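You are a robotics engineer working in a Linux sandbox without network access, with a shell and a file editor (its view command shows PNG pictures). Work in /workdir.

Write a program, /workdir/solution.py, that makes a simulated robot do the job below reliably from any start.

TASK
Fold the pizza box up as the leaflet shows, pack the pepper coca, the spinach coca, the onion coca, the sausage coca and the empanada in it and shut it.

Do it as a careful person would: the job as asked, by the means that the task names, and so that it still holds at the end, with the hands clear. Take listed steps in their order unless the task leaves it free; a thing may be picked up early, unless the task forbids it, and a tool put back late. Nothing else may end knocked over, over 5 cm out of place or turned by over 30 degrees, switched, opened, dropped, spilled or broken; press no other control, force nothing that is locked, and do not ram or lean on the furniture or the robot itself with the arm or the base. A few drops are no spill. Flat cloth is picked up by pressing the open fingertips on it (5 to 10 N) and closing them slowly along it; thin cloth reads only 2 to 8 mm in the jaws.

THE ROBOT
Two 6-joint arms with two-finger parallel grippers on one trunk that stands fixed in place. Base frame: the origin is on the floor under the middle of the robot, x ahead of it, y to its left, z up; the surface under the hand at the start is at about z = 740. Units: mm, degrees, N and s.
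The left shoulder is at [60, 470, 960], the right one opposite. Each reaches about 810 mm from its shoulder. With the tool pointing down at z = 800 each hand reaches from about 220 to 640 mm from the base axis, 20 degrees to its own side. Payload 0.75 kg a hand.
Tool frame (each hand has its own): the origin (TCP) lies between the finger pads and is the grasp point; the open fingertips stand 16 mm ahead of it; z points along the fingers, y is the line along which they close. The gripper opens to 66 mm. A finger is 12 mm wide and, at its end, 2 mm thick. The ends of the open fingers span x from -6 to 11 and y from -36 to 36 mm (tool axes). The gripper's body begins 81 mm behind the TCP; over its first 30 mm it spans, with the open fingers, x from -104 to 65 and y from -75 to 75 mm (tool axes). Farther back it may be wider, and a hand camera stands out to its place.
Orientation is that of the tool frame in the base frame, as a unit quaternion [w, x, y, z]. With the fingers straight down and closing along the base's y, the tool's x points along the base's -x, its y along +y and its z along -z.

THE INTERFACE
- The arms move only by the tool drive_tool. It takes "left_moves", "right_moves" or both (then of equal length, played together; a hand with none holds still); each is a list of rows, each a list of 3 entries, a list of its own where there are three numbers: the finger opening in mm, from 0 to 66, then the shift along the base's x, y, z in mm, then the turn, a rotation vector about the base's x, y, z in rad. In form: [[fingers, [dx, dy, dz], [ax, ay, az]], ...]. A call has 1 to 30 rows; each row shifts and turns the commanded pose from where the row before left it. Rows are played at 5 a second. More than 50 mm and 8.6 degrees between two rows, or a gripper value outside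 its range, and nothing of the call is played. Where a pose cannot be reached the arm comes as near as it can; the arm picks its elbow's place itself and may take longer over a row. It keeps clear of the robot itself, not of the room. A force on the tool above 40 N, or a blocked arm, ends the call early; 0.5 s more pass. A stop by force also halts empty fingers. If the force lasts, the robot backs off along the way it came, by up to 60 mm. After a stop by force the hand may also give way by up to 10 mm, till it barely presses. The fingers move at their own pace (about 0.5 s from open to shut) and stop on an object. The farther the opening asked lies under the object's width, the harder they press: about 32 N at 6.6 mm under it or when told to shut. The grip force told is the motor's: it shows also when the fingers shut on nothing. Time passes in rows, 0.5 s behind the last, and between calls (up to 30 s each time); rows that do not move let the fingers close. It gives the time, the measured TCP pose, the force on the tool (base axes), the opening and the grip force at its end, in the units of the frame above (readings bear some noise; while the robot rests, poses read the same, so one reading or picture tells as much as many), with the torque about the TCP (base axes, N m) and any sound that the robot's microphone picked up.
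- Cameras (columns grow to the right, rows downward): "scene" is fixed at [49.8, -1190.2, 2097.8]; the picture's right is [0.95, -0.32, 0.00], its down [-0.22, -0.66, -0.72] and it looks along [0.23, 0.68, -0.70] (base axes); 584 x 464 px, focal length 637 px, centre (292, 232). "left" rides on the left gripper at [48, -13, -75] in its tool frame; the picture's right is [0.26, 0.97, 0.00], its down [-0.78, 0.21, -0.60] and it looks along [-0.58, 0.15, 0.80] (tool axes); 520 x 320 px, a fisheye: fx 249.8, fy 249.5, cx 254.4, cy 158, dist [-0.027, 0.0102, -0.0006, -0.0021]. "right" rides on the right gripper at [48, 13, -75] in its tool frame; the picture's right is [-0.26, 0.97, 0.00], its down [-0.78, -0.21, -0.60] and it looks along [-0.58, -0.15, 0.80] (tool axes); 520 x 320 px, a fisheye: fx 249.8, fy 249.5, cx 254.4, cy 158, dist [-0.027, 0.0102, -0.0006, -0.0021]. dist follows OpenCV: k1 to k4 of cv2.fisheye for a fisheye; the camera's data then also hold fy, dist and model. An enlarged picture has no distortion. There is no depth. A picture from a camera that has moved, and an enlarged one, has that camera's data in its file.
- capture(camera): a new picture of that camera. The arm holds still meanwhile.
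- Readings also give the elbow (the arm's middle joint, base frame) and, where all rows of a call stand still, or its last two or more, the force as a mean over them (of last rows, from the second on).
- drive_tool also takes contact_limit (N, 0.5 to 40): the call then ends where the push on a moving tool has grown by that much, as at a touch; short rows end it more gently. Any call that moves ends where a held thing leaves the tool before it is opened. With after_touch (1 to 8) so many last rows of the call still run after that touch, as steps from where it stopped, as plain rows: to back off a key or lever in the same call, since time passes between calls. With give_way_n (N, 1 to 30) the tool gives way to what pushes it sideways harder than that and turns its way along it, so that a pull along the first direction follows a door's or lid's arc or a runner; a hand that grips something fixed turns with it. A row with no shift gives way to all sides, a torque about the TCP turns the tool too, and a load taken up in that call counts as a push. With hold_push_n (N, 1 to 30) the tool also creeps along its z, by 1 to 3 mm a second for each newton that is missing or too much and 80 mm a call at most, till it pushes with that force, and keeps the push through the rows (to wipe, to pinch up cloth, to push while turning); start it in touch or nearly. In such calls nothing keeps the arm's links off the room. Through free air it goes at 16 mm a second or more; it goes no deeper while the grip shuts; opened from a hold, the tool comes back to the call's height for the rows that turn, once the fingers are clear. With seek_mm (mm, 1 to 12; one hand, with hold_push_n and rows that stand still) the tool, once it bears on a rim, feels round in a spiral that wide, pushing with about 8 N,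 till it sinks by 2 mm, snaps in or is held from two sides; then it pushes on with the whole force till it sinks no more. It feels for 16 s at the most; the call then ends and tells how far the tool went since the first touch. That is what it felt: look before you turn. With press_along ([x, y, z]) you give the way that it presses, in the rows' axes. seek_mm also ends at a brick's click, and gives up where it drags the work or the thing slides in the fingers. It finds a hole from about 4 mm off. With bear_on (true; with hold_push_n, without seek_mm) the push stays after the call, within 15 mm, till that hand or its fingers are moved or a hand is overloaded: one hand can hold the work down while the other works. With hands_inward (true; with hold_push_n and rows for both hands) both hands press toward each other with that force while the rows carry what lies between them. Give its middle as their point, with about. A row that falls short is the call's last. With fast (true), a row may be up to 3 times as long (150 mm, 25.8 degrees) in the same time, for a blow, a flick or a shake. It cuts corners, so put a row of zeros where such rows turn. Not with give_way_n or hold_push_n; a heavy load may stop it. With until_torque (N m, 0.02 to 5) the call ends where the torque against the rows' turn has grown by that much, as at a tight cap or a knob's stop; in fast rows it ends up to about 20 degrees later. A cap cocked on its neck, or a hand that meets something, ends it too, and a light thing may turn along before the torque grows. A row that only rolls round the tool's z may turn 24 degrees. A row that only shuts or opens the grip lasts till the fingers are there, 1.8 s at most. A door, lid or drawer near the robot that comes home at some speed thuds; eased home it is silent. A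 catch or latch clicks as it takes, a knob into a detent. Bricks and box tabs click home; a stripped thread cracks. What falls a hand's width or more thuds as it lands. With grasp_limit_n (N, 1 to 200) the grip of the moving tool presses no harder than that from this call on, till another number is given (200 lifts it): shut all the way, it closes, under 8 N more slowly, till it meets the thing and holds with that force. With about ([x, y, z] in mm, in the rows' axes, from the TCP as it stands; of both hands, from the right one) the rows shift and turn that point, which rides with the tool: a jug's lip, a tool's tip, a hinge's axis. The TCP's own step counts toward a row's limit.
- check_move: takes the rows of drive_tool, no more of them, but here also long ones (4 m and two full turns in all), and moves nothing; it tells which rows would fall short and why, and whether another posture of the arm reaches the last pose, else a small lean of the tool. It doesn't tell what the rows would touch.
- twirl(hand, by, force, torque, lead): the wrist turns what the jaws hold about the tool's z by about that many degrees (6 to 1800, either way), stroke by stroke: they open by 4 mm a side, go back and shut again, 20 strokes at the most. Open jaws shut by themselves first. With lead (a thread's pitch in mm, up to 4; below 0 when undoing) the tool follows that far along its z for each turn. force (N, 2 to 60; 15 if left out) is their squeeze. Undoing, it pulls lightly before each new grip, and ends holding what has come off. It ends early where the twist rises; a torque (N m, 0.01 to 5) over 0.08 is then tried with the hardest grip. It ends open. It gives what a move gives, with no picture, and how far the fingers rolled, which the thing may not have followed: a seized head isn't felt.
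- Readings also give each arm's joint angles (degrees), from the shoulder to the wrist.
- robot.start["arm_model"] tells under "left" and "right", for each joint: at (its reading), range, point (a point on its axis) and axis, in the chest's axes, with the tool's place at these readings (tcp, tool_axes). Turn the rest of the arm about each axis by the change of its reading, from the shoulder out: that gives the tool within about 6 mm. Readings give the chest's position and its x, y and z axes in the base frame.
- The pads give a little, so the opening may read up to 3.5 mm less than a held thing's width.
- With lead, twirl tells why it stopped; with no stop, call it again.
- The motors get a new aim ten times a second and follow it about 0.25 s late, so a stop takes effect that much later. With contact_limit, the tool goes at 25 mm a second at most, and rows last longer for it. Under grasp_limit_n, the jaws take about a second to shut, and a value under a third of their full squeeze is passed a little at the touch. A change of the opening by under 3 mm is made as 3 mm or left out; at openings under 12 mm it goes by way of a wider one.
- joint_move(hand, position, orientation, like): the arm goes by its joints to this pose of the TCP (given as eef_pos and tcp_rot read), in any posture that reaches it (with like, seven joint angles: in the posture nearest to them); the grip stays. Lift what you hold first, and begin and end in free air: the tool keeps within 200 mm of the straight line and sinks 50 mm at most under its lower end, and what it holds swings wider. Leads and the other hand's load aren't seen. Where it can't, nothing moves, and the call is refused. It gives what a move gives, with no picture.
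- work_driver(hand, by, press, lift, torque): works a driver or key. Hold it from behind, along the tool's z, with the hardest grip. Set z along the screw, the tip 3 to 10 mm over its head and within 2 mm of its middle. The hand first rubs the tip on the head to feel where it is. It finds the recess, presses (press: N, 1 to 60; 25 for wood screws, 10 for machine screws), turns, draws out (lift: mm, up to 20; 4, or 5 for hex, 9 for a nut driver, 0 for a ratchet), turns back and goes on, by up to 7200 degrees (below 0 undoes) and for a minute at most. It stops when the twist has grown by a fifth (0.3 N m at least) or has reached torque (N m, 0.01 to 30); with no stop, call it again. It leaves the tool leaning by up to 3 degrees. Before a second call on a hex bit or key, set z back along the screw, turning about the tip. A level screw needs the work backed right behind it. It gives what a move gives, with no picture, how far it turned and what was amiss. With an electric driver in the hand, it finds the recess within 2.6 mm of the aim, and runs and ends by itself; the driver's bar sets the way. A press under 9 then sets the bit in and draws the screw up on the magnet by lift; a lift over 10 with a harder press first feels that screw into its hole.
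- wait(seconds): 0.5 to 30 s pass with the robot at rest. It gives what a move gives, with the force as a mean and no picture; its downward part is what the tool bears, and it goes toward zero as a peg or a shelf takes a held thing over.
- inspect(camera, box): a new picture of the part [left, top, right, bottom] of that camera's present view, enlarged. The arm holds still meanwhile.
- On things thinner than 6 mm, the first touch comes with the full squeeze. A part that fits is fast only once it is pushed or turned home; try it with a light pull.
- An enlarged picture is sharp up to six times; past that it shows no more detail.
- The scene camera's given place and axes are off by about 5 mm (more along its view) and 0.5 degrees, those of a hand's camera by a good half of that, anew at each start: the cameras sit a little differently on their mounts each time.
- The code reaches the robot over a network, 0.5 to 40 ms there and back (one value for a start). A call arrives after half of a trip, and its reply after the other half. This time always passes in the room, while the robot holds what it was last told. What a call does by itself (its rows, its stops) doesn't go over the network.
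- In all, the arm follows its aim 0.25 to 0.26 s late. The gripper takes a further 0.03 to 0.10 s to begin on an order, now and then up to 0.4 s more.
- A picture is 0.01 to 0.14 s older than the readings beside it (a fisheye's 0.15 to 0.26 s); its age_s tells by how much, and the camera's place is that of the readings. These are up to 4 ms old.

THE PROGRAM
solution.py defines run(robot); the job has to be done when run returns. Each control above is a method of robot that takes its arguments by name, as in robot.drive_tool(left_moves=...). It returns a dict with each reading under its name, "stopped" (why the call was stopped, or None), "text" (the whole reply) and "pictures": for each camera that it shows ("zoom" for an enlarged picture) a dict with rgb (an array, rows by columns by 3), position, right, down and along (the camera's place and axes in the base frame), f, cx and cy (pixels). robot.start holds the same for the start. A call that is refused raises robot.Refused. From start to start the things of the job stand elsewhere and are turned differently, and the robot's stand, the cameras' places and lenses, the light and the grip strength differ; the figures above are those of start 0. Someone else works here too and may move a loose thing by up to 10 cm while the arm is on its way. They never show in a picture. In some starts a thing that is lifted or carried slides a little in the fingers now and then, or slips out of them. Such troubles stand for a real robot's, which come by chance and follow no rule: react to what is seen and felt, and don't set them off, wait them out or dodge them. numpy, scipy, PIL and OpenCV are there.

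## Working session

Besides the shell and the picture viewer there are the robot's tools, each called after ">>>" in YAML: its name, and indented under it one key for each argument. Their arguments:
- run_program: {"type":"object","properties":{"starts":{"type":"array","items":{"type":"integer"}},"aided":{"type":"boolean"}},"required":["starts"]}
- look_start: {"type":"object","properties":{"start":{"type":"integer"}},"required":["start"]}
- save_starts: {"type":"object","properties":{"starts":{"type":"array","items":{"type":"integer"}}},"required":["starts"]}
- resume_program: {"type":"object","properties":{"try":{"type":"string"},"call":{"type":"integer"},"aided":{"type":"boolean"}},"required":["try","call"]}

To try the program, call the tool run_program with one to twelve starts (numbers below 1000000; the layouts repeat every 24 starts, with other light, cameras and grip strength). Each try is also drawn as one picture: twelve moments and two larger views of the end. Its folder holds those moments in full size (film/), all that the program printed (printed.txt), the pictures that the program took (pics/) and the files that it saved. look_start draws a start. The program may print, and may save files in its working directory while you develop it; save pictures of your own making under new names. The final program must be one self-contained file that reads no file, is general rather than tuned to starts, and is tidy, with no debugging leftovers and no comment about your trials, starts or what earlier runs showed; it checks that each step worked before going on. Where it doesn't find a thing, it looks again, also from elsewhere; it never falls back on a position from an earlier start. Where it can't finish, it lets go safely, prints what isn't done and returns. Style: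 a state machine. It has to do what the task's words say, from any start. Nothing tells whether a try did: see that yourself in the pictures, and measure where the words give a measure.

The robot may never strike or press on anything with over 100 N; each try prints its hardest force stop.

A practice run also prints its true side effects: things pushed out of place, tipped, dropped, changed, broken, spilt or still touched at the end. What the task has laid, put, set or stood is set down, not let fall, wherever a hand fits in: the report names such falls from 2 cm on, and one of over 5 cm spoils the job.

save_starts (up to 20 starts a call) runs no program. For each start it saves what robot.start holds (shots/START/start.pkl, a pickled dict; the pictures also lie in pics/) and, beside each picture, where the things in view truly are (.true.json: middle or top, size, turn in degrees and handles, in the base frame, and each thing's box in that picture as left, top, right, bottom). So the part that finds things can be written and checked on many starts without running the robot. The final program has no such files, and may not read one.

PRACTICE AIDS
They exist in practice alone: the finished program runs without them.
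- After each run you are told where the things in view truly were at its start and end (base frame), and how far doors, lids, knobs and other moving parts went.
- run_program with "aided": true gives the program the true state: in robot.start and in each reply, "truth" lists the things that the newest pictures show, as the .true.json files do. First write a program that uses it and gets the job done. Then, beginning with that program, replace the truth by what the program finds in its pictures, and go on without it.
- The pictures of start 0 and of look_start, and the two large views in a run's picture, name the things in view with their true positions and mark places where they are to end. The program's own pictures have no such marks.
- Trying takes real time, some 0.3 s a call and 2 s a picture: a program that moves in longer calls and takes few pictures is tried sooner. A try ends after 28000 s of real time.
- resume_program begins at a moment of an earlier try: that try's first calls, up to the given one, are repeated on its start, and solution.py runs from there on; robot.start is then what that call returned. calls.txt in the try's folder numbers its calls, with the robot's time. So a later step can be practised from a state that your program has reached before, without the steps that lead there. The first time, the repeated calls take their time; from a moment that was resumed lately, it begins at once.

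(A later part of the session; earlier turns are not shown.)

```bash
cd /workdir; cat src/a_math.py src/b_card.py src/c_arm.py
```

```text
"""Folds a pizza box from its flat blank, packs five pastries in it and shuts it.

The hand cameras keep track of the box's place and of the angle of each crease, and of how far the arms
truly are from their readings. A state machine picks each next step from what they see.
Units: mm, degrees, N. Poses are 4 x 4 matrices.
"""
import re
from collections import namedtuple
from functools import cached_property, lru_cache
from itertools import product

import cv2
import numpy as np
from scipy import ndimage
from scipy.spatial import cKDTree
from scipy.spatial.transform import Rotation

X, Y, Z = np.eye(3)
NO_FORCE = np.zeros(3)
TABLE = 740.0
FINGERTIP = 16.0


class Stopped(Exception):
    """A move ended early."""


class Stuck(Exception):
    """The job cannot go on."""


# ---------------------------------------------------------------- geometry

def sin(degrees):
    return np.sin(np.radians(degrees))


def cos(degrees):
    return np.cos(np.radians(degrees))


def bearing(y, x):
    return np.degrees(np.arctan2(y, x))


def wrapped(degrees):
    return (degrees + 180) % 360 - 180


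def length(v):
    return np.linalg.norm(v, axis=-1)


def unit(v):
    v = np.asarray(v, float)
    return v / (length(v)[..., None] + 1e-12)


def capped(v, most):
    return v * min(1, most / (length(v) + 1e-9))


def turn(axis, degrees=1.0):
    return cv2.Rodrigues(np.radians(degrees) * np.asarray(axis, float))[0]


def pose(place=(0, 0, 0), rotation=np.eye(3)):
    T = np.eye(4)
    T[:3, :3], T[:3, 3] = rotation, place
    return T


def planar(places, z=TABLE):
    """The poses of things that lie at (x, y, yaw)."""
    x, y, yaw = np.moveaxis(np.asarray(places, float), -1, 0)
    T = np.tile(np.eye(4), np.shape(x) + (1, 1))
    T[..., 0, 0], T[..., 0, 1], T[..., 1, 0], T[..., 1, 1] = cos(yaw), -sin(yaw), sin(yaw), cos(yaw)
    T[..., 0, 3], T[..., 1, 3], T[..., 2, 3] = x, y, z
    return T


def inverse(T):
    return np.linalg.inv(T)


def placed(T, points):
    """Points, or one point, carried by a pose or by each of many."""
    points = np.asarray(points, float)
    origin = T[..., :3, 3] if points.ndim == 1 else T[..., None, :3, 3]
    return points @ np.swapaxes(T[..., :3, :3], -1, -2) + origin


def difference(a, b):
    """The shift and the turn (a rotation vector in degrees) that take pose b to pose a."""
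    return np.r_[a[:3, 3] - b[:3, 3], np.degrees(Rotation.from_matrix(a[:3, :3] @ b[:3, :3].T).as_rotvec())]


def nudged(T, change):
    return pose(T[:3, 3] + change[:3], turn(change[3:]) @ T[:3, :3])


def shifted(T, shift):
    return pose(T[:3, 3] + shift, T[:3, :3])


def backed(T, distance):
    """A tool pose drawn back along its fingers."""
    return shifted(T, -distance * T[:3, 2])


def swing(point, axis, degrees):
    R = turn(axis, degrees)
    return pose(point - R @ point, R)


def lean(toward, degrees):
    """Straight down, tipped toward a level direction."""
    return unit(toward) * sin(degrees) - Z * cos(degrees)


def attitude(along, closing):
    """The tool's rotation with the fingers along one direction and closing along another."""
    z = unit(along)
    y = unit(closing - z * (closing @ z))
    return np.c_[np.cross(y, z), y, z]


def leaning(toward, degrees):
    """The tool's rotation with the fingers tipped one way and closing across it; their tips then grip best."""
    return attitude(lean(toward, degrees), np.cross(Z, toward))


def tip_at(point, R, y=0.0, x=2.5):
    """The tool's pose that puts the spot (x, y) of its fingertips' plane at a point."""
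    return pose(point - R @ [x, y, FINGERTIP], R)


def grid(*axes):
    return np.stack(np.meshgrid(*axes, indexing="ij"), -1).reshape(-1, len(axes)).astype(float)


def rectangle(long, wide):
    return np.array([(1, 1, 0), (-1, 1, 0), (-1, -1, 0), (1, -1, 0)]) * [long / 2, wide / 2, 0]


# ---------------------------------------------------------------- the box
# Its frame: the origin on the table under the middle of the base, u across the box, v from the front to
# the lid. Each panel is given as it lies in the flat blank, with a point of its crease and the way out.

Panel = namedtuple("Panel", "parent crease out outline")
THICKNESS = 3.0
WALL = 51.2
SIDES = ("right side", "left side")
FRONT_EARS = ("right front ear", "left front ear")
BACK_EARS = ("right back ear", "left back ear")
WINGS = ("right lid wing", "left lid wing")
FRONT_CHAIN = ("front wall", "wall top", "inner wall")
FLAP = "lid flap"


def blank_panels():
    def strip(parent, v0, v1, half0, half1):
        outline = np.array([(half0, v0), (half1, v1), (-half1, v1), (-half0, v0)])
        return Panel(parent, Y * v0, Y * np.sign(v1 - v0), outline)

    panels = {
        "base": strip(None, -91.5, 91.5, 101.5, 101.5),
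        "front wall": strip("base", -91.5, -142.7, 102, 102),
        "wall top": strip("front wall", -142.7, -149.2, 98, 98),
        "inner wall": strip("wall top", -149.2, -199.8, 98, 95),
        "back wall": strip("base", 91.5, 142.7, 102, 102),
        "lid": strip("back wall", 142.7, 315.6, 97, 97),
        FLAP: strip("lid", 315.6, 357.6, 92, 80)}
    side = np.array([(101.5, -88.2), (152.7, -88.2), (152.7, 88.2), (101.5, 88.2)])
    ear = np.array([(104.5, 88.2), (150.9, 88.2), (150.9, 127), (141, 146.8), (104.5, 146.8)])
    wing = np.array([(97, 149), (108, 152), (116, 159), (124, 169), (132, 182), (139, 196), (139, 292.5), (97, 308)])
    for k, u in enumerate((1, -1)):
        panels[SIDES[k]] = Panel("base", X * u * 101.5, X * u, side * [u, 1])
        panels[WINGS[k]] = Panel("lid", np.array([u * 97, 245, 0.0]), X * u, wing * [u, 1])
        for names, v in ((FRONT_EARS, -1), (BACK_EARS, 1)):
            panels[names[k]] = Panel(SIDES[k], np.array([u * 101.5, v * 88.2, 0]), Y * v, ear * [u, v])
    return panels


PANELS = blank_panels()
CREASES = list(PANELS)[1:]
SLOTS = [np.array([(37, -87), (74, -87), (74, -83), (37, -83)]) * [u, 1.0] for u in (1, -1)]
TABS = [np.array([(38.5, -202.4), (71.5, -202.4), (71.5, -199), (38.5, -199)]) * [u, 1.0] for u in (1, -1)]


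def panel_poses(angles):
    """For each panel the pose that takes it from the flat blank's middle plane to where it is folded."""
    poses = {"base": pose(Z * THICKNESS / 2)}
    for name in CREASES:
        panel = PANELS[name]
        poses[name] = poses[panel.parent] @ swing(panel.crease, np.cross(panel.out, Z), angles.get(name, 0))
    return poses


def hangs_on(name, crease):
    return name is not None and (name == crease or hangs_on(PANELS[name].parent, crease))


def filled(outline, spacing=8):
    """Points all over a flat panel."""
    corners = outline.astype(np.float32)
    inner = [p for p in grid(*map(np.arange, corners.min(0), corners.max(0), (spacing, spacing)))
             if cv2.pointPolygonTest(corners, tuple(p), False) > 0]
    rim = [np.linspace(a, b, int(length(a - b) / 5) + 2) for a, b in zip(outline, np.roll(outline, 1, 0))]
    return np.pad(np.vstack(inner + rim), ((0, 0), (0, 1)))


PANEL_POINTS = {name: filled(panel.outline) for name, panel in PANELS.items()}


def card_points(angles, but=()):
    return np.vstack([placed(T, PANEL_POINTS[name]) for name, T in panel_poses(angles).items() if name not in but])


def card_corners(angles):
    return np.vstack([placed(T, np.pad(PANELS[name].outline, ((0, 0), (0, 1))))
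                      for name, T in panel_poses(angles).items()])


def springback(bent):
    """Where a crease comes to rest after it was bent this far."""
    return np.maximum(0.63 * bent - 10.5, 0)


class Solid:
    """The box as slabs with white faces and brown cut edges, to tell which edges a camera can see."""
    BROWN, WHITE, PRINTED = 0, 1, 2
    MOST_FACES = 10

    def __init__(self):
        slabs = [(name, panel.outline, THICKNESS / 2, False) for name, panel in PANELS.items()]
        slabs += [("inner wall", tab, THICKNESS / 2, False) for tab in TABS]
        slabs += [("base", slot, THICKNESS / 2 + 0.05, True) for slot in SLOTS]
        self.owners = [list(PANELS).index(slab[0]) for slab in slabs]
        self.planes = np.tile([0, 0, 1, -1e4], (len(slabs), self.MOST_FACES, 1))
        self.colours = np.zeros(self.planes.shape[:2], int)
        samples = []
        for k, (name, outline, half, is_hole) in enumerate(slabs):
            self.planes[k, :2] = [0, 0, 1, -half], [0, 0, -1, -half]
            if not is_hole:
                self.colours[k, :2] = self.WHITE, self.PRINTED if name == "lid" else self.WHITE
            corners = np.pad(outline, ((0, 0), (0, 1)))
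            for face, (a, b) in enumerate(zip(corners, np.roll(corners, 1, 0)), 2):
                normal = unit(np.cross(b - a, Z))
                normal *= np.sign(normal @ (a - corners.mean(0)))
                self.planes[k, face] = np.r_[normal, -normal @ a]
                creased = not is_hole and self.is_crease(name, a, b)
                self.colours[k, face] = self.WHITE if creased else self.BROWN
                count = int(length(b - a) / 6) + 1
                for share, z in product((np.arange(count) + 0.5) / count, (half,) if is_hole else (half, -half)):
                    samples.append((a + (b - a) * share + Z * z, unit(b - a), self.owners[k], 1.5 if creased else 0.25))
        self.points, self.tangents, self.panels, self.doubt = map(np.array, zip(*samples))
        self.turns_with = np.array([[hangs_on(name, crease) for crease in CREASES] for name in PANELS])

    @staticmethod
    def is_crease(name, a, b):
        return any(abs((np.array([a, b]) - panel.crease) @ panel.out).max() < 0.1
                   for other, panel in PANELS.items() if name in (other, panel.parent))

    def cast(self, poses, origin, rays):
        """The colour that each ray meets, and how far away."""
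        planes = (self.planes @ inverse(poses[self.owners])).astype(np.float32)
        height = planes[..., :3] @ origin.astype(np.float32) + planes[..., 3]
        slope = (rays.astype(np.float32) @ planes[..., :3].reshape(-1, 3).T).reshape((len(rays),) + height.shape)
        slope[slope == 0] = 1e-9
        reach = -height / slope
        entry = np.where(slope < 0, reach, 0)
        near, far = entry.max(2), np.where(slope > 0, reach, 1e6).min(2)
        near[(near >= far) | (near <= 0)] = 1e6
        each, slab = np.arange(len(rays)), near.argmin(1)
        depth = near[each, slab]
        return np.where(depth < 1e6, self.colours[slab, entry[each, slab].argmax(1)], self.BROWN), depth

    def edges(self, angles, origin, pixel, among=slice(None)):
        """The visible borders of white card: points, directions away from the white, and which samples."""
        poses = np.array(list(panel_poses(angles).values()))
        index = np.arange(len(self.points))[among]
        T = poses[self.panels[index]]
        points = np.einsum("nij,nj->ni", T[:, :3, :3], self.points[index]) + T[:, :3, 3]
        rays = unit(points - origin)
        across = np.cross(rays, np.einsum("nij,nj->ni", T[:, :3, :3], self.tangents[index]))
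        keep = (self.cast(poses, origin, rays)[1] > length(points - origin) - 0.8) & (length(across) > 0.3)
        index, points, rays, across = index[keep], points[keep], rays[keep], unit(across[keep])
        before, after = (self.cast(poses, origin, rays + across * pixel * side)[0] for side in (-0.6, 0.6))
        keep = before + after == self.WHITE
        return points[keep], (across * (before - after)[:, None])[keep], index[keep]

    @staticmethod
    def crease_axes(angles):
        poses = panel_poses(angles)
        return (np.array([placed(poses[name], PANELS[name].crease) for name in CREASES]),
                np.array([poses[name][:3, :3] @ np.cross(PANELS[name].out, Z) for name in CREASES]))


SOLID = Solid()


# ---------------------------------------------------------------- the arms

UPPER_ARM, FOREARM, HAND, ELBOW_CRANK = 305.86, 300.0, 199.7, 11.236
JOINT_FRICTION = np.array([0.1, 0.68, 0.3, 0.2, 0.28, 0.2])
JOINT_STIFFNESS = np.array([900, 5000, 4000, 200, 1300, 180.0])
OPEN = 66.0
DOWN = np.diag([-1.0, 1.0, -1.0])

Step = namedtuple("Step", "pose width force", defaults=(None, None, None))
Drive = namedtuple("Drive", "command aim lag width force")
STILL = Step()
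RELAX = Step(force=NO_FORCE)


def block_points(*spans, spacing=14):
    points = grid(*[np.linspace(a, b, int((b - a) / spacing) + 2) for a, b in spans])
    return points[((points == points.min(0)) | (points == points.max(0))).any(1)]


@lru_cache
def finger_points(width, side):
    """One wedge-shaped finger, in the tool's frame."""
    points = []
    for depth in np.linspace(0, 97, 14):
        taper = min(depth, 60) * 0.36
        for x, y in product(np.linspace(-4 - taper, 8 + taper, 4), (max(0, depth - 25) * 0.1, 2 + taper)):
            points.append((x, side * (width / 2 + y), FINGERTIP - depth))
    return np.array(points)


HAND_BLOCKS = [block_points((-22, 22), (-75, 75), (-111, -81)), block_points((36, 62), (-25, 25), (-88, -63)),
               block_points((-104, -40), (-21, 21), (-150, -95)), block_points((-35, 33), (-28, 28), (-215, -81))]
FOREARM_POINTS = np.array([(along, 32 * cos(a), 32 * sin(a)) for along in range(0, 320, 24) for a in range(0, 360, 45)])
HAND_CORNERS = np.vstack([grid((-22, 22), (-75, 75), (-111, -81)), grid((-104, -40), (-21, 21), (-150, -95)),
                          grid((62,), (-25, 25), (-88, -63)), grid((0,), (0,), (-215,))])
FINGER_CORNERS = np.vstack([grid((2.5,), (-35, 35), (FINGERTIP,)), grid((-15, 19), (-46, 46), (-14,)),
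                            grid((-26, 30), (-57, 57), (-44,))])


def hand_parts(T, width):
    return [placed(T, part) for part in (finger_points(width, 1), finger_points(width, -1), *HAND_BLOCKS)]


class Linkage:
    """The kinematics of one arm: yaw, shoulder and elbow, then a roll, pitch, roll wrist."""

    def __init__(self, shoulder):
        self.shoulder = np.array(shoulder, float)

    def forward(self, q):
        """The tool's pose, and the points and axes of the joints."""
        upper = turn(Z, q[0]) @ turn(Y, q[1] + ELBOW_CRANK)
        fore = upper @ turn(Y, q[2] - ELBOW_CRANK)
        rolled = fore @ turn(Z, q[3])
        R = rolled @ turn(Y, q[4]) @ turn(Z, q[5])
        elbow = self.shoulder + UPPER_ARM * upper[:, 2]
        wrist = elbow + FOREARM * fore[:, 2]
        return (pose(wrist + HAND * R[:, 2], R), np.array([self.shoulder, self.shoulder, elbow, wrist, wrist, wrist]),
                np.array([Z, upper[:, 1], upper[:, 1], fore[:, 2], rolled[:, 1], R[:, 2]]))

    def pose(self, q):
        return self.forward(q)[0]

    def tip_jacobian(self, q):
        """The fingertips' shift for each radian of each joint."""
        T, points, axes = self.forward(q)
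        return np.cross(axes, placed(T, Z * FINGERTIP) - points).T

    def joints(self, T, least_bend=0.0):
        """The joint angles for a pose, or for each of many. Out of reach, the elbow is as straight as it may be."""
        wrist = T[..., :3, 3] - HAND * T[..., :3, 2] - self.shoulder
        out, up = length(wrist[..., :2]), wrist[..., 2]
        stretch = (out ** 2 + up ** 2 - UPPER_ARM ** 2 - FOREARM ** 2) / (2 * UPPER_ARM * FOREARM)
        bend = np.degrees(np.arccos(np.clip(stretch, -1, cos(least_bend))))
        yaw = bearing(wrist[..., 1], wrist[..., 0])
        tilt = bearing(out, up) - bearing(FOREARM * sin(bend), UPPER_ARM + FOREARM * cos(bend))
        c, s, cy, sy = (v[..., None] for v in (cos(tilt + bend), sin(tilt + bend), cos(yaw), sin(yaw)))
        ahead, y = cy * T[..., 0, :3] + sy * T[..., 1, :3], cy * T[..., 1, :3] - sy * T[..., 0, :3]
        x, z = c * ahead - s * T[..., 2, :3], s * ahead + c * T[..., 2, :3]
        pitch = np.degrees(np.arccos(np.clip(z[..., 2], -1, 1)))
        return np.stack([yaw, tilt - ELBOW_CRANK, bend + ELBOW_CRANK, bearing(y[..., 2], x[..., 2]), pitch,
                         bearing(z[..., 1], -z[..., 0])], -1)

    def joints_near(self, T, near):
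        q = self.joints(T, 13)
        both = near + wrapped(np.array([q, q * [1, 1, 1, 1, -1, 1] + [0, 0, 0, 180, 0, 180]]) - near)
        return both[abs(both - near).sum(1).argmin()]

    def parts(self, T, width):
        """Points on the fingers, the hand and the forearm, for a pose or for each of many."""
        q = self.joints(T)
        heading, tilt = planar(q[..., :1] * Z)[..., :3, :3], q[..., 1:2] + ELBOW_CRANK
        elbow = self.shoulder + UPPER_ARM * (heading[..., 0] * sin(tilt) + Z * cos(tilt))
        along = unit(placed(T, -HAND * Z) - elbow)
        axes = np.stack([along, heading[..., 1], np.cross(along, heading[..., 1])], -2)
        return hand_parts(T, width) + [elbow[..., None, :] + FOREARM_POINTS @ axes]


class Arm:
    """One soft arm. Poses given to it are true ones: it allows for its offsets, friction and give."""

    def __init__(self, rig, name):
        self.rig, self.name = rig, name
        self.side = 1 if name == "left" else -1
        self.linkage = Linkage((60, 470 * self.side, 960))
        self.usual_joints = np.array([-45 * self.side, 25, 85, 0, 65, 0])
        self.drive = Drive(self.read_pose(), self.read_joints(), np.zeros(6), self.width, NO_FORCE)
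        self.bias = np.zeros(6)
        self.fixed_lag = None
        self.holding = False

    def reading(self, what):
        return self.rig.reply[f"{self.name}_{what}"]

    def read_pose(self):
        return pose(self.reading("eef_pos"), Rotation.from_quat(np.roll(self.reading("tcp_rot"), -1)).as_matrix())

    def read_joints(self):
        return self.linkage.joints(self.read_pose())

    @property
    def width(self):
        return float(np.clip(self.reading("width"), 0, OPEN))

    @property
    def felt(self):
        return np.array(self.reading("contact_force"))

    def true(self, q):
        return self.rig.tracker.true_joints(self, q)

    def motor(self, q):
        return self.rig.tracker.motor_joints(self, q)

    @property
    def pose(self):
        return self.linkage.pose(self.true(self.read_joints()))

    @property
    def aim(self):
        return self.linkage.pose(self.true(self.drive.aim))

    @property
    def other(self):
        return self.rig.arms[self is self.rig.arms[0]]

    def outward(self, point):
        return unit((point - self.linkage.shoulder) * [1, 1, 0])

    def natural(self, point, tipped=0.0):
        """The rotation in which the arm reaches for a point with its wrist unrolled."""
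        return leaning(self.outward(point), tipped)

    def cloud(self, paths, width=OPEN):
        """The room that the arm takes along a path of poses, or along each of many."""
        points = np.concatenate(self.linkage.parts(np.asarray(paths), width), -2)
        return points.reshape(points.shape[:-3] + (-1, 3))

    def ease(self, paths):
        """How far the joints stay from their limits along each path of poses; below 0 it cannot be played."""
        q = self.motor(self.linkage.joints(paths))
        rolls = abs(np.unwrap(q[..., [3, 5]], period=360, axis=-2)).max(-1)
        return np.min([(67 - q[..., 1]) / 5, (q[..., 2] - 27) / 18, (150 - q[..., 2]) / 8, (q[..., 4] - 14) / 8,
                       (120 - q[..., 4]) / 5, (165 - rolls) / 10], axis=(0, -1))

    def miss(self):
        """How far the fingertips are from where they should be."""
        return placed(self.aim, Z * FINGERTIP) - placed(self.pose, Z * FINGERTIP)

    def force_to_arrive(self, axes=3, most=14.0):
        """The push that makes up for that miss; with two axes, only its level part."""
        J = self.linkage.tip_jacobian(self.read_joints())[:axes]
        give = np.radians(J / JOINT_STIFFNESS) @ J.T + 0.15 * np.eye(axes)
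        force = self.drive.force.copy()
        force[:axes] = capped(force[:axes] + 0.85 * np.linalg.solve(give, self.miss()[:axes]), most)
        return force

    def push_for(self, reading, most=34.0):
        """The downward push that brings the force read to about so much."""
        lacking = np.sqrt(max(reading ** 2 - self.felt[:2] @ self.felt[:2], 100)) - self.felt[2]
        return -Z * np.clip(-self.drive.force[2] + np.clip(0.8 * lacking, -8, 12), 0, most)

    def fix_lag(self, start, end):
        """Keep the allowance for friction steady through a move in touch, so that the push does not jump."""
        self.fixed_lag = 0.85 * np.clip(wrapped(self.linkage.joints(end) - self.linkage.joints(start)), -1, 1)

    def plan(self, steps, pace, spin):
        """The drive's state after each row on the way through these steps."""
        _, q, lag, width, force = self.drive
        here, states = self.aim, []
        for step in steps:
            goal = here if step.pose is None else step.pose
            push = force if step.force is None else step.force
            width = width if step.width is None else float(np.clip(step.width, 0, OPEN))
            way = difference(goal, here)
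            count = int(np.ceil(max(length(way[:3]) / pace, length(way[3:]) / spin, length(push - force) / 5, 1) - 1e-6))
            for share in np.arange(1, count + 1) / count:
                last, q = q, self.motor(self.linkage.joints_near(nudged(here, way * share), self.true(q)))
                lag = np.clip(lag + (q - last) / 0.06, -1, 1) if self.fixed_lag is None else self.fixed_lag
                now = force + (push - force) * share
                lead = JOINT_FRICTION * lag + now @ self.linkage.tip_jacobian(q) / JOINT_STIFFNESS
                states.append(Drive(nudged(self.linkage.pose(q + lead), self.bias), q, lag, width, now))
            here, force = goal, push
        return states

    def learn_bias(self):
        """In free air: take in how far from its command the arm has come to rest."""
        q = self.read_joints()
        rest = self.linkage.pose(q + JOINT_FRICTION * self.drive.lag)
        self.drive, self.bias = self.drive._replace(aim=q), difference(self.drive.command, rest)
        if length(self.bias[3:]) > 6:
            self.drive, self.bias = self.drive._replace(command=rest), np.zeros(6)

    def take_stop(self):
        """After a stop the command lies where the tool has got to."""
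        here = self.read_pose()
        self.drive = Drive(here, self.linkage.joints(nudged(here, -self.bias)), np.zeros(6), self.drive.width, NO_FORCE)
        self.fixed_lag = None

    def take_shortfall(self):
        lead = difference(self.drive.command, self.linkage.pose(self.drive.aim))
        self.drive = self.drive._replace(command=nudged(self.read_pose(), lead), aim=self.read_joints())

    def route(self, goal, width=None, height=0.0):
        """Steps that rise, cross over while the joints turn the way their ranges allow, and come down."""
        start = self.aim
        q0, q1 = self.true(self.drive.aim), self.linkage.joints(goal)
        level = max(start[2, 3], goal[2, 3], height)
        shares = np.linspace(0, 1, int(abs(q1 - q0).max() / 20) + 2)[0 if level > start[2, 3] + 3 else 1:]
        places = [np.r_[start[:2, 3] + (goal - start)[:2, 3] * share, level] for share in shares]
        steps = [Step(pose(place, self.linkage.pose(q0 + (q1 - q0) * share)[:3, :3]), width if share else None)
                 for place, share in zip(places, shares)]
        return steps + [Step(goal, width)]

    def move(self, *steps, **options):
        self.rig.move({self: steps}, **options)

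    def glide(self, *steps, pace=45):
        self.move(*steps, pace=pace, spin=8, free=True)
```

```bash
cd /workdir; cat src/d_vision.py src/e_room.py
```

```text
# ---------------------------------------------------------------- seeing the box

def sample(image, pixels):
    return ndimage.map_coordinates(image, [pixels[..., 1], pixels[..., 0]], order=1, mode="nearest")


def parabola_peak(profiles, index):
    """The fraction by which each profile's peak lies beside its highest sample."""
    a, b, c = (profiles[np.arange(len(index)), index + k] for k in (-1, 0, 1))
    return np.clip(0.5 * (a - c) / np.minimum(a - 2 * b + c, -1e-6), -1, 1)


class Picture:
    """A picture with its lens, and a mask of where it shows the room and not the robot."""

    def __init__(self, data, arm=None):
        self.rgb, self.arm = np.asarray(data["rgb"]), arm
        self.lens = {key: data.get(key) for key in ("f", "fy", "cx", "cy", "dist")}
        self.fisheye = data.get("model") == "fisheye"
        left, _, right = np.linalg.svd(np.c_[data["right"], data["down"], data["along"]])
        self.pose = pose(data["position"], left @ right)
        if arm:
            self.joints, self.mount = arm.read_joints(), inverse(arm.read_pose()) @ self.pose
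        self.pixel = 1 / data["f"]
        self.clear = np.zeros(self.rgb.shape[:2], np.uint8)
        self.clear[3:-3, 3:-3] = 1
        if self.fisheye:
            rows, columns = np.indices(self.clear.shape)
            self.clear[np.hypot(columns - data["cx"], rows - data["cy"]) > 245] = 0
        smooth = cv2.GaussianBlur(self.rgb.astype(np.float32), (0, 0), 0.6)
        self.white = np.maximum(smooth[..., 2] - 0.45 * smooth[..., 0], 0)
        self.scale = cv2.dilate(self.white, np.ones((7, 7), np.uint8)) + 0.3 * np.percentile(self.white, 95) + 3

    def project(self, points):
        """The pixels of points given in the camera's frame."""
        lens = self.lens
        if self.fisheye:
            radius = length(points[..., :2]) + 1e-9
            angle = np.minimum(np.arctan2(radius, points[..., 2]), 1.4)
            gain = angle * np.polyval([*lens["dist"][::-1], 1], angle ** 2) / radius
        else:
            gain = 1 / np.maximum(points[..., 2], 1e-3)
        focal = [lens["f"], lens["fy"] or lens["f"]]
        return points[..., :2] * gain[..., None] * focal + [lens["cx"] - 0.5, lens["cy"] - 0.5]

    def cells(self, pixels):
        """The nearest row and column, held within the picture."""
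        columns, rows = np.moveaxis(np.clip(np.rint(pixels), 0, np.array(self.clear.shape[::-1]) - 1).astype(int), -1, 0)
        return rows, columns

    def shows(self, pixels):
        return self.clear[self.cells(pixels)] > 0

    def hide(self, camera, parts):
        for part in parts:
            points = placed(inverse(camera), part)
            points = points[points[:, 2] > 0.2 * length(points)]
            if len(points) > 2:
                hull = cv2.convexHull(np.rint(self.project(points)).astype(np.int32))
                cv2.fillConvexPoly(self.clear, hull, 0)
                cv2.polylines(self.clear, [hull], True, 0, 5)

    def edge_maps(self, slack):
        """For twelve directions, how surely the white ends that way within some pixels."""
        gx, gy = (cv2.Sobel(self.white, cv2.CV_32F, *order) / (4 * self.scale) for order in ((1, 0), (0, 1)))
        strength = np.clip((np.hypot(gx, gy) - 0.08) / 0.17, 0, 1) * self.clear
        way = bearing(-gy, -gx)
        disc = cv2.getStructuringElement(cv2.MORPH_ELLIPSE, (2 * slack - 1,) * 2)
        return np.array([cv2.GaussianBlur(cv2.dilate(strength * (abs(wrapped(way - 30 * k)) < 27), disc), (0, 0), slack / 2)
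                         for k in range(12)])

    def find_edges(self, rays, across, reach):
        """How many pixels beside each ray the white ends, and whether it does so clearly."""
        steps = np.arange(-reach - 1.5, reach + 1.6, 0.5)
        pixels = self.project(rays[:, None] + across[:, None] * (steps * self.pixel)[:, None])
        white = sample(self.white, pixels)
        drop = (white[:, :-4] - white[:, 4:]) / sample(self.scale, pixels[:, 2:-2])
        steps, inner = steps[2:-2], drop[:, 1:-1]
        peaks = (inner >= drop[:, :-2]) & (inner > drop[:, 2:]) & (inner > 0.13) & self.shows(pixels[:, 3:-3])
        best = (peaks * np.minimum(inner, 0.35) / (1 + (steps[1:-1] / reach) ** 2 * 2)).argmax(1)
        return steps[best + 1] + 0.5 * parabola_peak(drop, best + 1), peaks.any(1)


def finger_lines(width):
    """Points on the fingertips' outlines, the way along each line, and a point inside that finger."""
    a, b = np.array([7.7, width / 2, FINGERTIP]), np.array([-2.6, width / 2, FINGERTIP])
    lines = ((a + Y, np.array([0.2, 0.46, -1]) * 18, 8), (a, b - a, 6), (b, np.array([-0.32, 0.09, -1]) * 25, 8))
    one = np.array([(start + way * share, unit(way), (2.5, width / 2 + 2, 6))
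                    for start, way, count in lines for share in np.linspace(0.2, 0.85, count)])
    return np.moveaxis(np.r_[one, one * [1, -1, 1]], 1, 0)


class Tracker:
    """A Kalman filter over each arm's joint offsets, camera mount and joint gains, the box's place and its creases."""
    PER_ARM = 18
    PLACE, ANGLES = slice(36, 39), slice(39, 39 + len(CREASES))
    SIZE = ANGLES.stop
    PICTURE_DOUBT = np.r_[[0.4] * 3, [0.1] * 3, [0.4] * len(CREASES)]

    def __init__(self):
        self.x, self.guesses = np.zeros(self.SIZE), ()
        arm = [1.2, 1, 1, 2.5, 2, 1.5] + [3] * 3 + [0.3] * 3 + [0.006, 0.012, 0.012, 0.004, 0.006, 0.002]
        self.P = np.diag(np.array(arm * 2 + [300, 300, 90] + [0.2] * len(CREASES)) ** 2)

    def first(self, arm):
        return 0 if arm.name == "left" else self.PER_ARM

    def true_joints(self, arm, read, x=None):
        own = (self.x if x is None else x)[self.first(arm):]
        return read + own[:6] + own[12:18] * (read - arm.usual_joints)

    def motor_joints(self, arm, true):
        own = self.x[self.first(arm):]
        return arm.usual_joints + (true - own[:6] - arm.usual_joints) / (1 + own[12:18])

    @property
    def place(self):
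        return self.x[self.PLACE].copy()

    @property
    def angles(self):
        return dict(zip(CREASES, self.x[self.ANGLES]))

    @property
    def doubts(self):
        return dict(zip(CREASES, np.sqrt(np.diag(self.P))[self.ANGLES]))

    @property
    def place_doubt(self):
        return np.sqrt(np.diag(self.P))[self.PLACE]

    def knows(self, creases, within):
        return not self.guesses and self.place_doubt[2] < 1.2 and all(self.doubts[name] < within for name in creases)

    def assume(self, index, value, doubt):
        self.P[index, :] = self.P[:, index] = 0
        self.x[index], self.P[index, index] = value, doubt ** 2

    def assume_place(self, place, mm, degrees):
        for index, value, doubt in zip(np.r_[self.PLACE], place, (mm, mm, degrees)):
            self.assume(index, value, doubt)

    def assume_angle(self, crease, angle, doubt):
        self.assume(self.ANGLES.start + CREASES.index(crease), angle, doubt)

    def loosen(self, mm, degrees, creases=(), by=0.0):
        """The box may have moved by about so much, and some of its creases too."""
        doubt = np.r_[np.zeros(self.PLACE.start), mm, mm, degrees, [by * (name in creases) for name in CREASES]]
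        self.P += np.diag(doubt ** 2)

    def camera(self, picture, x=None):
        """Where a picture was truly taken from."""
        if picture.arm is None:
            return picture.pose
        arm, mount = picture.arm, (self.x if x is None else x)[self.first(picture.arm):][6:12]
        return arm.linkage.pose(self.true_joints(arm, picture.joints, x)) @ nudged(picture.mount, mount)

    def fit_fingers(self, picture):
        """Find where the camera sits on the hand from the outlines of the fingertips."""
        arm = picture.arm
        span = slice(self.first(arm) + 6, self.first(arm) + 12)
        mount = nudged(picture.mount, self.x[span])
        spread = self.P[span, span] + np.diag([0.25] * 3 + [0.06] * 3) ** 2
        points, along, inside = finger_lines(arm.width)
        image = cv2.GaussianBlur(picture.rgb.astype(np.float32).max(2), (0, 0), 0.7)

        def outline(change):
            at, ahead, within = picture.project(placed(inverse(nudged(mount, change)), [points, points + along, inside]))
            normal = unit((ahead - at)[:, ::-1] * [1, -1])
            return at, normal * np.sign(((at - within) * normal).sum(1))[:, None]

        change = np.zeros(6)
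        if spread[0, 0] > 2:
            slides, logarithm, tries = grid(range(-26, 27), range(-26, 27))[:, None], np.log(image + 10), []
            for depth in np.arange(-7.5, 8, 2.5):
                at, normal = outline(np.r_[mount[:3, 2] * depth, 0, 0, 0])
                rise = sample(logarithm, at + slides + normal * 1.5) - sample(logarithm, at + slides - normal * 1.5)
                score = np.clip(rise, -0.5, 0.6).sum(1)
                tries.append((score.max(), *(-slides[score.argmax(), 0] * (105 - depth) * picture.pixel), depth))
            change[:3] = mount[:3, :3] @ max(tries)[1:]
        for reach in (4, 3, 2, 2):
            at, normal = outline(change)
            steps = np.arange(-reach - 1, reach + 1.1, 0.5)
            profile = sample(image, at[:, None] + normal[:, None] * steps[:, None])
            rise = profile[:, 2:] - profile[:, :-2]
            best = rise[:, 1:-1].argmax(1) + 1
            error, clear = steps[best + 1] + 0.5 * parabola_peak(rise, best), rise[np.arange(len(at)), best] > 10
            J = np.stack([((outline(change + 0.1 * e)[0] - at) * normal).sum(1) / 0.1 for e in np.eye(6)], 1)
            weight = clear / (1 + (3 * error / reach) ** 2) ** 2 / 0.6 ** 2
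            information = J.T @ (J * weight[:, None]) + inverse(spread)
            change += np.linalg.solve(information, J.T @ (weight * error) - inverse(spread) @ change)
        if (clear & (abs(error) < 1)).sum() > 24:
            gain = self.P[:, span] @ inverse(spread)
            self.x = self.x + gain @ change
            self.P = self.P - gain @ (spread - inverse(information)) @ gain.T

    def assume_angles(self, guess):
        for crease, (angle, doubt) in guess.items():
            self.assume_angle(crease, angle, doubt)

    def expect_either(self, *guesses):
        """Some creases are in one of several states, each given as angles with their doubts."""
        self.guesses = guesses
        self.assume_angles(guesses[0])

    def fit_box(self, picture):
        """Match the box's model to a picture. Tells whether the picture agrees with it."""
        fits = []
        for guess in self.guesses or [{}]:
            self.assume_angles(guess)
            fits.append(BoxFit(self, picture))
            fits[-1].run()
        fits.sort(key=lambda fit: -fit.score)
        fit = fits[0]
        if fit.matched < min(max(0.5 * fit.expected, 40), max(0.8 * fit.expected, 20)):
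            return fit.expected < 25
        if len(fits) == 1 or fit.score > fits[1].score + 12:
            self.x, self.P, self.guesses = fit.x[:self.SIZE], inverse(fit.information)[:self.SIZE, :self.SIZE], ()
        return True


class BoxFit:
    """One picture's match: a coarse search for the place and for doubtful creases, then a fine fit of all."""

    def __init__(self, tracker, picture):
        self.tracker, self.picture = tracker, picture
        self.prior = np.r_[tracker.x, np.zeros(len(tracker.PICTURE_DOUBT))]
        self.x = self.prior.copy()
        self.spread = np.diag(np.r_[np.zeros(tracker.SIZE), tracker.PICTURE_DOUBT ** 2])
        self.spread[:tracker.SIZE, :tracker.SIZE] = tracker.P
        self.information = inverse(self.spread)
        self.open = np.array([doubt > 2.5 for doubt in tracker.doubts.values()])
        self.matched = self.expected = 0

    def run(self):
        wrist = self.tracker.first(self.picture.arm) + 3
        self.search_place()
        self.refine((4, 3) if self.spread[wrist, wrist] < 0.3 else (12, 12, 9, 6, 4, 3))
        self.search_angles()
        self.refine((4, 3, 2, 2))

    @property
    def score(self):
        return self.matched - (self.expected - self.matched)

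    def camera(self, x):
        """The camera's pose in the box's frame."""
        T = inverse(planar(x[Tracker.PLACE])) @ self.tracker.camera(self.picture, x)
        return nudged(T, x[Tracker.SIZE:][:6])

    def angles(self):
        return dict(zip(CREASES, self.x[Tracker.ANGLES] + self.x[Tracker.SIZE + 6:]))

    def sensitivity(self):
        """How the camera's pose and the creases change with the state."""
        G, here, first = np.zeros((6 + len(CREASES), len(self.x))), self.camera(self.x), self.tracker.first(self.picture.arm)
        for k in np.r_[first:first + Tracker.PER_ARM, Tracker.PLACE]:
            G[:6, k] = difference(self.camera(self.x + 1e-3 * np.eye(len(self.x))[k]), here) / 1e-3
        G[6:, Tracker.ANGLES], G[:, Tracker.SIZE:] = np.eye(len(CREASES)), np.eye(len(G))
        return G

    def settled(self):
        """The samples that hang on no crease whose angle is still open."""
        return ~SOLID.turns_with[:, self.open].any(1)[SOLID.panels]

    def support(self, maps, camera, points, across):
        """How well the picture bears out each edge point, seen from a camera or from each of many."""
        view = inverse(camera)
        at = self.picture.project(placed(view, points))
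        way = self.picture.project(placed(view, points + across)) - at
        heading = np.rint(bearing(way[..., 1], way[..., 0]) / 30).astype(int) % 12
        return (maps[(heading, *self.picture.cells(at))] - 0.3) * self.picture.shows(at)

    def search_place(self):
        camera = self.camera(self.x)
        G = self.sensitivity()[:6]
        doubt = np.sqrt(np.diag(G @ self.spread @ G.T))
        mm, degrees = self.tracker.place_doubt[:2].max() + doubt[3:5].max() * camera[2, 3] / 57, doubt[5]
        points, across, _ = SOLID.edges(self.angles(), camera[:3, 3], self.picture.pixel, self.settled())
        if len(points) < 20:
            return
        pick = np.linspace(0, len(points) - 1, min(len(points), 160)).astype(int)
        best = np.zeros(3)
        reach = np.clip(3 * np.array([mm, mm, degrees]), [4, 4, 1.5], [110, 110, 24])
        for _ in range(2):
            slack = int(np.clip(reach[0] / 9 / (camera[2, 3] * self.picture.pixel), 2, 8))
            moves = best + grid(*(np.linspace(-r, r, n) for r, n in zip(reach, (17, 17, 11))))
            score = self.support(self.picture.edge_maps(slack), inverse(planar(moves, 0)) @ camera, points[pick], across[pick])
            best = moves[(score.sum(1) - 0.5 * ((moves / [mm + 1, mm + 1, degrees + 0.5]) ** 2).sum(1)).argmax()]
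            reach = reach / 4
            if slack == 2:
                break
        self.x[Tracker.PLACE] += np.r_[(planar(self.x[Tracker.PLACE])[:2, :2] @ best[:2]), best[2]]

    def search_angles(self):
        maps, camera = self.picture.edge_maps(2), self.camera(self.x)
        for k in np.flatnonzero(self.open):
            name, index = CREASES[k], Tracker.ANGLES.start + k
            self.open[k] = False
            among = SOLID.turns_with[SOLID.panels, k] & self.settled()
            doubt = np.sqrt(self.spread[index, index])
            reach = max(3 * doubt, 24)
            tries = np.arange(-reach, reach + 1, 0.7 if name in ("back wall", "lid") else 1.5)
            tries = tries[abs(self.prior[index] + tries - 60) < 130]
            scores = np.array([self.support(maps, camera, *SOLID.edges(
                {**self.angles(), name: self.prior[index] + off}, camera[:3, 3], self.picture.pixel, among)[:2]).sum()
                for off in tries])
            ranks = scores - np.minimum(0.5 * (tries / doubt) ** 2, 5)
            best = ranks.argmax()
            rivals = ranks[abs(tries - tries[best]) > 12]
            if among.any() and scores[best] > 2 and ranks[best] > rivals.max(initial=-9) + 1:
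                self.x[index] = self.prior[index] + tries[best]
            else:
                self.open[k] = True

    def refine(self, reaches):
        for reach in reaches:
            camera, angles, picture = self.camera(self.x), self.angles(), self.picture
            points, across, index = SOLID.edges(angles, camera[:3, 3], picture.pixel, self.settled())
            keep = picture.shows(picture.project(placed(inverse(camera), points)))
            points, across, index = points[keep], across[keep], index[keep]
            sight = points - camera[:3, 3]
            span = length(sight) * picture.pixel
            error, found = picture.find_edges(unit(sight) @ camera[:3, :3], across @ camera[:3, :3], reach)
            hinges, axes = SOLID.crease_axes(angles)
            lever = (np.cross(axes, points[:, None] - hinges) * across[:, None]).sum(2) * SOLID.turns_with[SOLID.panels[index]]
            J = np.c_[-across, -np.radians(np.cross(sight, across)), np.radians(lever)] / span[:, None] @ self.sensitivity()
            doubt = 0.5 ** 2 + (SOLID.doubt[index] / span) ** 2
            change, slack = np.zeros(len(self.x)), inverse(self.spread)
            for scale in (reach / 2, reach / 3):
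                weight = found / (1 + (error - J @ change) ** 2 / (scale ** 2 + doubt)) ** 2 / doubt / max(4, scale ** 2)
                self.information = J.T @ (J * weight[:, None]) + slack
                change = np.linalg.solve(self.information, J.T @ (weight * error) - slack @ (self.x - self.prior))
            self.x += change
            self.matched, self.expected = (found & ((error - J @ change) ** 2 < 1 + doubt)).sum(), len(points)


# ---------------------------------------------------------------- seeing the room

class Chart:
    """A square grid laid over the table, on which pictures are drawn as if from above."""

    def __init__(self, corner, size, cell):
        self.corner, self.cell = np.array(corner, float), cell
        self.shape = tuple(int(side / cell) for side in size)
        self.points = (self.corner + cell * grid(*map(range, self.shape))).reshape(self.shape + (2,))

    def index(self, points):
        cells = np.clip(np.rint((points[..., :2] - self.corner) / self.cell), 0, np.array(self.shape) - 1).astype(int)
        return cells[..., 0], cells[..., 1]

    def draw(self, picture, camera, z=TABLE):
        """The picture's colours on the level plane at z, and where it shows that plane."""
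        points = placed(inverse(camera), np.dstack([self.points, np.full(self.shape, z)]))
        pixels = picture.project(points).astype(np.float32)
        seen = picture.shows(pixels) & (points[..., 2] > 0.2 * length(points))
        return cv2.remap(picture.rgb, pixels, None, cv2.INTER_LINEAR).astype(np.float32), seen

    def mask(self, polygons, margin=0.0):
        image = np.zeros(self.shape, np.uint8)
        for polygon in polygons:
            corners = np.rint((polygon[:, 1::-1] - self.corner[::-1]) / self.cell * 16).astype(np.int32)
            cv2.fillPoly(image, [corners], 1, shift=4)
        return self.distance(image > 0) <= margin

    def distance(self, mask):
        return np.minimum(cv2.distanceTransform(np.uint8(~mask), cv2.DIST_L2, 5), 1e3) * self.cell

    def match(self, evidence, polygons, yaws, band):
        """The score and the (x, y, yaw) at which a shape best covers the evidence, with none in a band round it."""
        reach = self.cell * int(max(length(polygon).max() for polygon in polygons) / self.cell + band / self.cell + 1)
        stamp, found = Chart((-reach, -reach), (2 * reach + self.cell,) * 2, self.cell), []
        for yaw in yaws:
            distance = stamp.distance(stamp.mask([polygon @ turn(Z, yaw)[:2, :2].T for polygon in polygons]))
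            inside, around = distance == 0, (distance > 0) & (distance <= band)
            kernel = np.float32(inside / inside.sum() - around / around.sum())
            score = cv2.filter2D(np.float32(evidence), -1, kernel, borderType=cv2.BORDER_CONSTANT)
            found.append((score.max(), *self.points[np.unravel_index(score.argmax(), self.shape)], yaw))
        return max(found)[0], np.array(max(found)[1:])


TABLE_CHART = Chart((100, -850), (800, 1700), 4)


def redness(rgb):
    return np.log((rgb[..., 0] + 5) / (rgb[..., 2] + 5))


def whiteness(rgb, seen):
    """1 for white, -1 for brown, 0 for what is hidden or dark."""
    value = np.clip((0.38 - redness(rgb)) / 0.15, -1, 1)
    bright = rgb[..., 2] > 0.5 * np.percentile(rgb[..., 2][seen], 90)
    return value * seen * ((value < 0) | bright)


def find_blank(views):
    """Where the flat blank lies, roughly, from pictures and the poses of their cameras."""
    evidence = np.mean([whiteness(*TABLE_CHART.draw(*view)) for view in views], 0)
    return TABLE_CHART.match(evidence, [panel.outline for panel in PANELS.values()], range(0, 360, 4), 30)


class Room:
    """How high things stand on and round the table: the robot's stand, the leaflet and the boards."""
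    BOARDS = ((265, 100), (180, 100))
    STAND_EDGE, STAND_TOP = 170, 833
    LEAFLET_SLOPE, LEAFLET_HEIGHT, LADEN_BOARD = 1.5, 275, 32
    FIRM_FROM = 280

    def __init__(self):
        self.boards = []
        self.leaflet = np.zeros(TABLE_CHART.shape, bool)
        self.update()

    def chart(self, views, box):
        """Find the leaflet and the boards in pictures taken while the flat blank lies at this pose."""
        chart = TABLE_CHART
        blank = chart.mask([placed(box, np.pad(panel.outline, ((0, 0), (0, 1)))) for panel in PANELS.values()], 10)
        white = np.array([whiteness(*chart.draw(*view)) for view in views])
        ahead = (chart.points[..., 0] > 400) & ~blank
        solid = ahead & (white.max(0) > 0.5) & ((white < -0.5).sum(0) < 0.34 * (white > 0.5).sum(0))
        solid = cv2.morphologyEx(np.uint8(solid), cv2.MORPH_OPEN, np.ones((4, 4), np.uint8))
        self.leaflet = cv2.morphologyEx(solid, cv2.MORPH_CLOSE, np.ones((15, 15), np.uint8)) > 0
        self.find_boards(views, blank | self.leaflet)

    def find_boards(self, views, taken):
        chart, total, count = TABLE_CHART, 0, 0
        for view in views:
            rgb, seen = chart.draw(*view, TABLE + 10)
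            wood = seen & (redness(rgb) > 0.4) & ~taken
            if wood.sum() > 500:
                yellow = np.log(rgb + 3) @ [-0.6, 1, -0.4]
                total, count = total + wood * np.clip((yellow - np.median(yellow[wood])) / 0.06 - 0.6, -1, 1), count + wood
        evidence, self.boards = total / np.maximum(count, 1), []
        for side in (1, -1):
            half = np.where(side * chart.points[..., 1] > 0, evidence, -1)
            found = [(*chart.match(half, [rectangle(*size)[:, :2]], range(0, 180, 4), 16), size) for size in self.BOARDS]
            score, place, size = max(found, key=lambda match: match[0])
            if score > 0.5:
                self.boards.append((place, size))
        self.update()

    def update(self):
        chart = TABLE_CHART
        boards = chart.mask([placed(planar(place), rectangle(*size)) for place, size in self.boards])
        slope = np.minimum(chart.distance(~self.leaflet) * self.LEAFLET_SLOPE, self.LEAFLET_HEIGHT)
        heights = np.maximum(slope, boards * self.LADEN_BOARD)
        stand = chart.points[..., 0] <= self.STAND_EDGE
        heights[stand] = self.STAND_TOP - TABLE
        self.room_left = chart.distance(boards | self.leaflet)
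        levels = np.arange(0, 300, 10)
        spans = np.array([chart.distance(heights > level) for level in levels], np.float32)
        above = np.maximum(levels[:, None] - levels - 5, 0)
        self.gaps = np.array([np.hypot(spans, rise[:, None, None]).min(0) for rise in above], np.float32)

    def gap(self, points):
        """How far points are from the things in the room."""
        level = np.clip((points[..., 2] - TABLE) // 10, 0, len(self.gaps) - 1).astype(int)
        return self.gaps[(level, *TABLE_CHART.index(points))]

    def ease(self, paths):
        """How well the hand stays clear of the room along each path; below 0 it does not."""
        body, fingers = placed(paths, HAND_CORNERS), placed(paths, FINGER_CORNERS)
        return np.min([(self.gap(body).min(-1) - 8) / 6, (self.gap(fingers).min(-1) - 4) / 6,
                       (body[..., 2].min(-1) - TABLE - 12) / 6], axis=(0, -1))

    def card_gap(self, boxes, angles):
        """How far the box, at each of these poses, lies from the boards and the leaflet."""
        rim = np.unique(np.rint(card_points(angles)[:, :2] / 12) * 12, axis=0)
        rim = rim[(cKDTree(rim).query(rim, 5)[0][:, -1] > 13)]
        return self.room_left[TABLE_CHART.index(placed(boxes, np.pad(rim, ((0, 0), (0, 1)))))].min(-1)
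```

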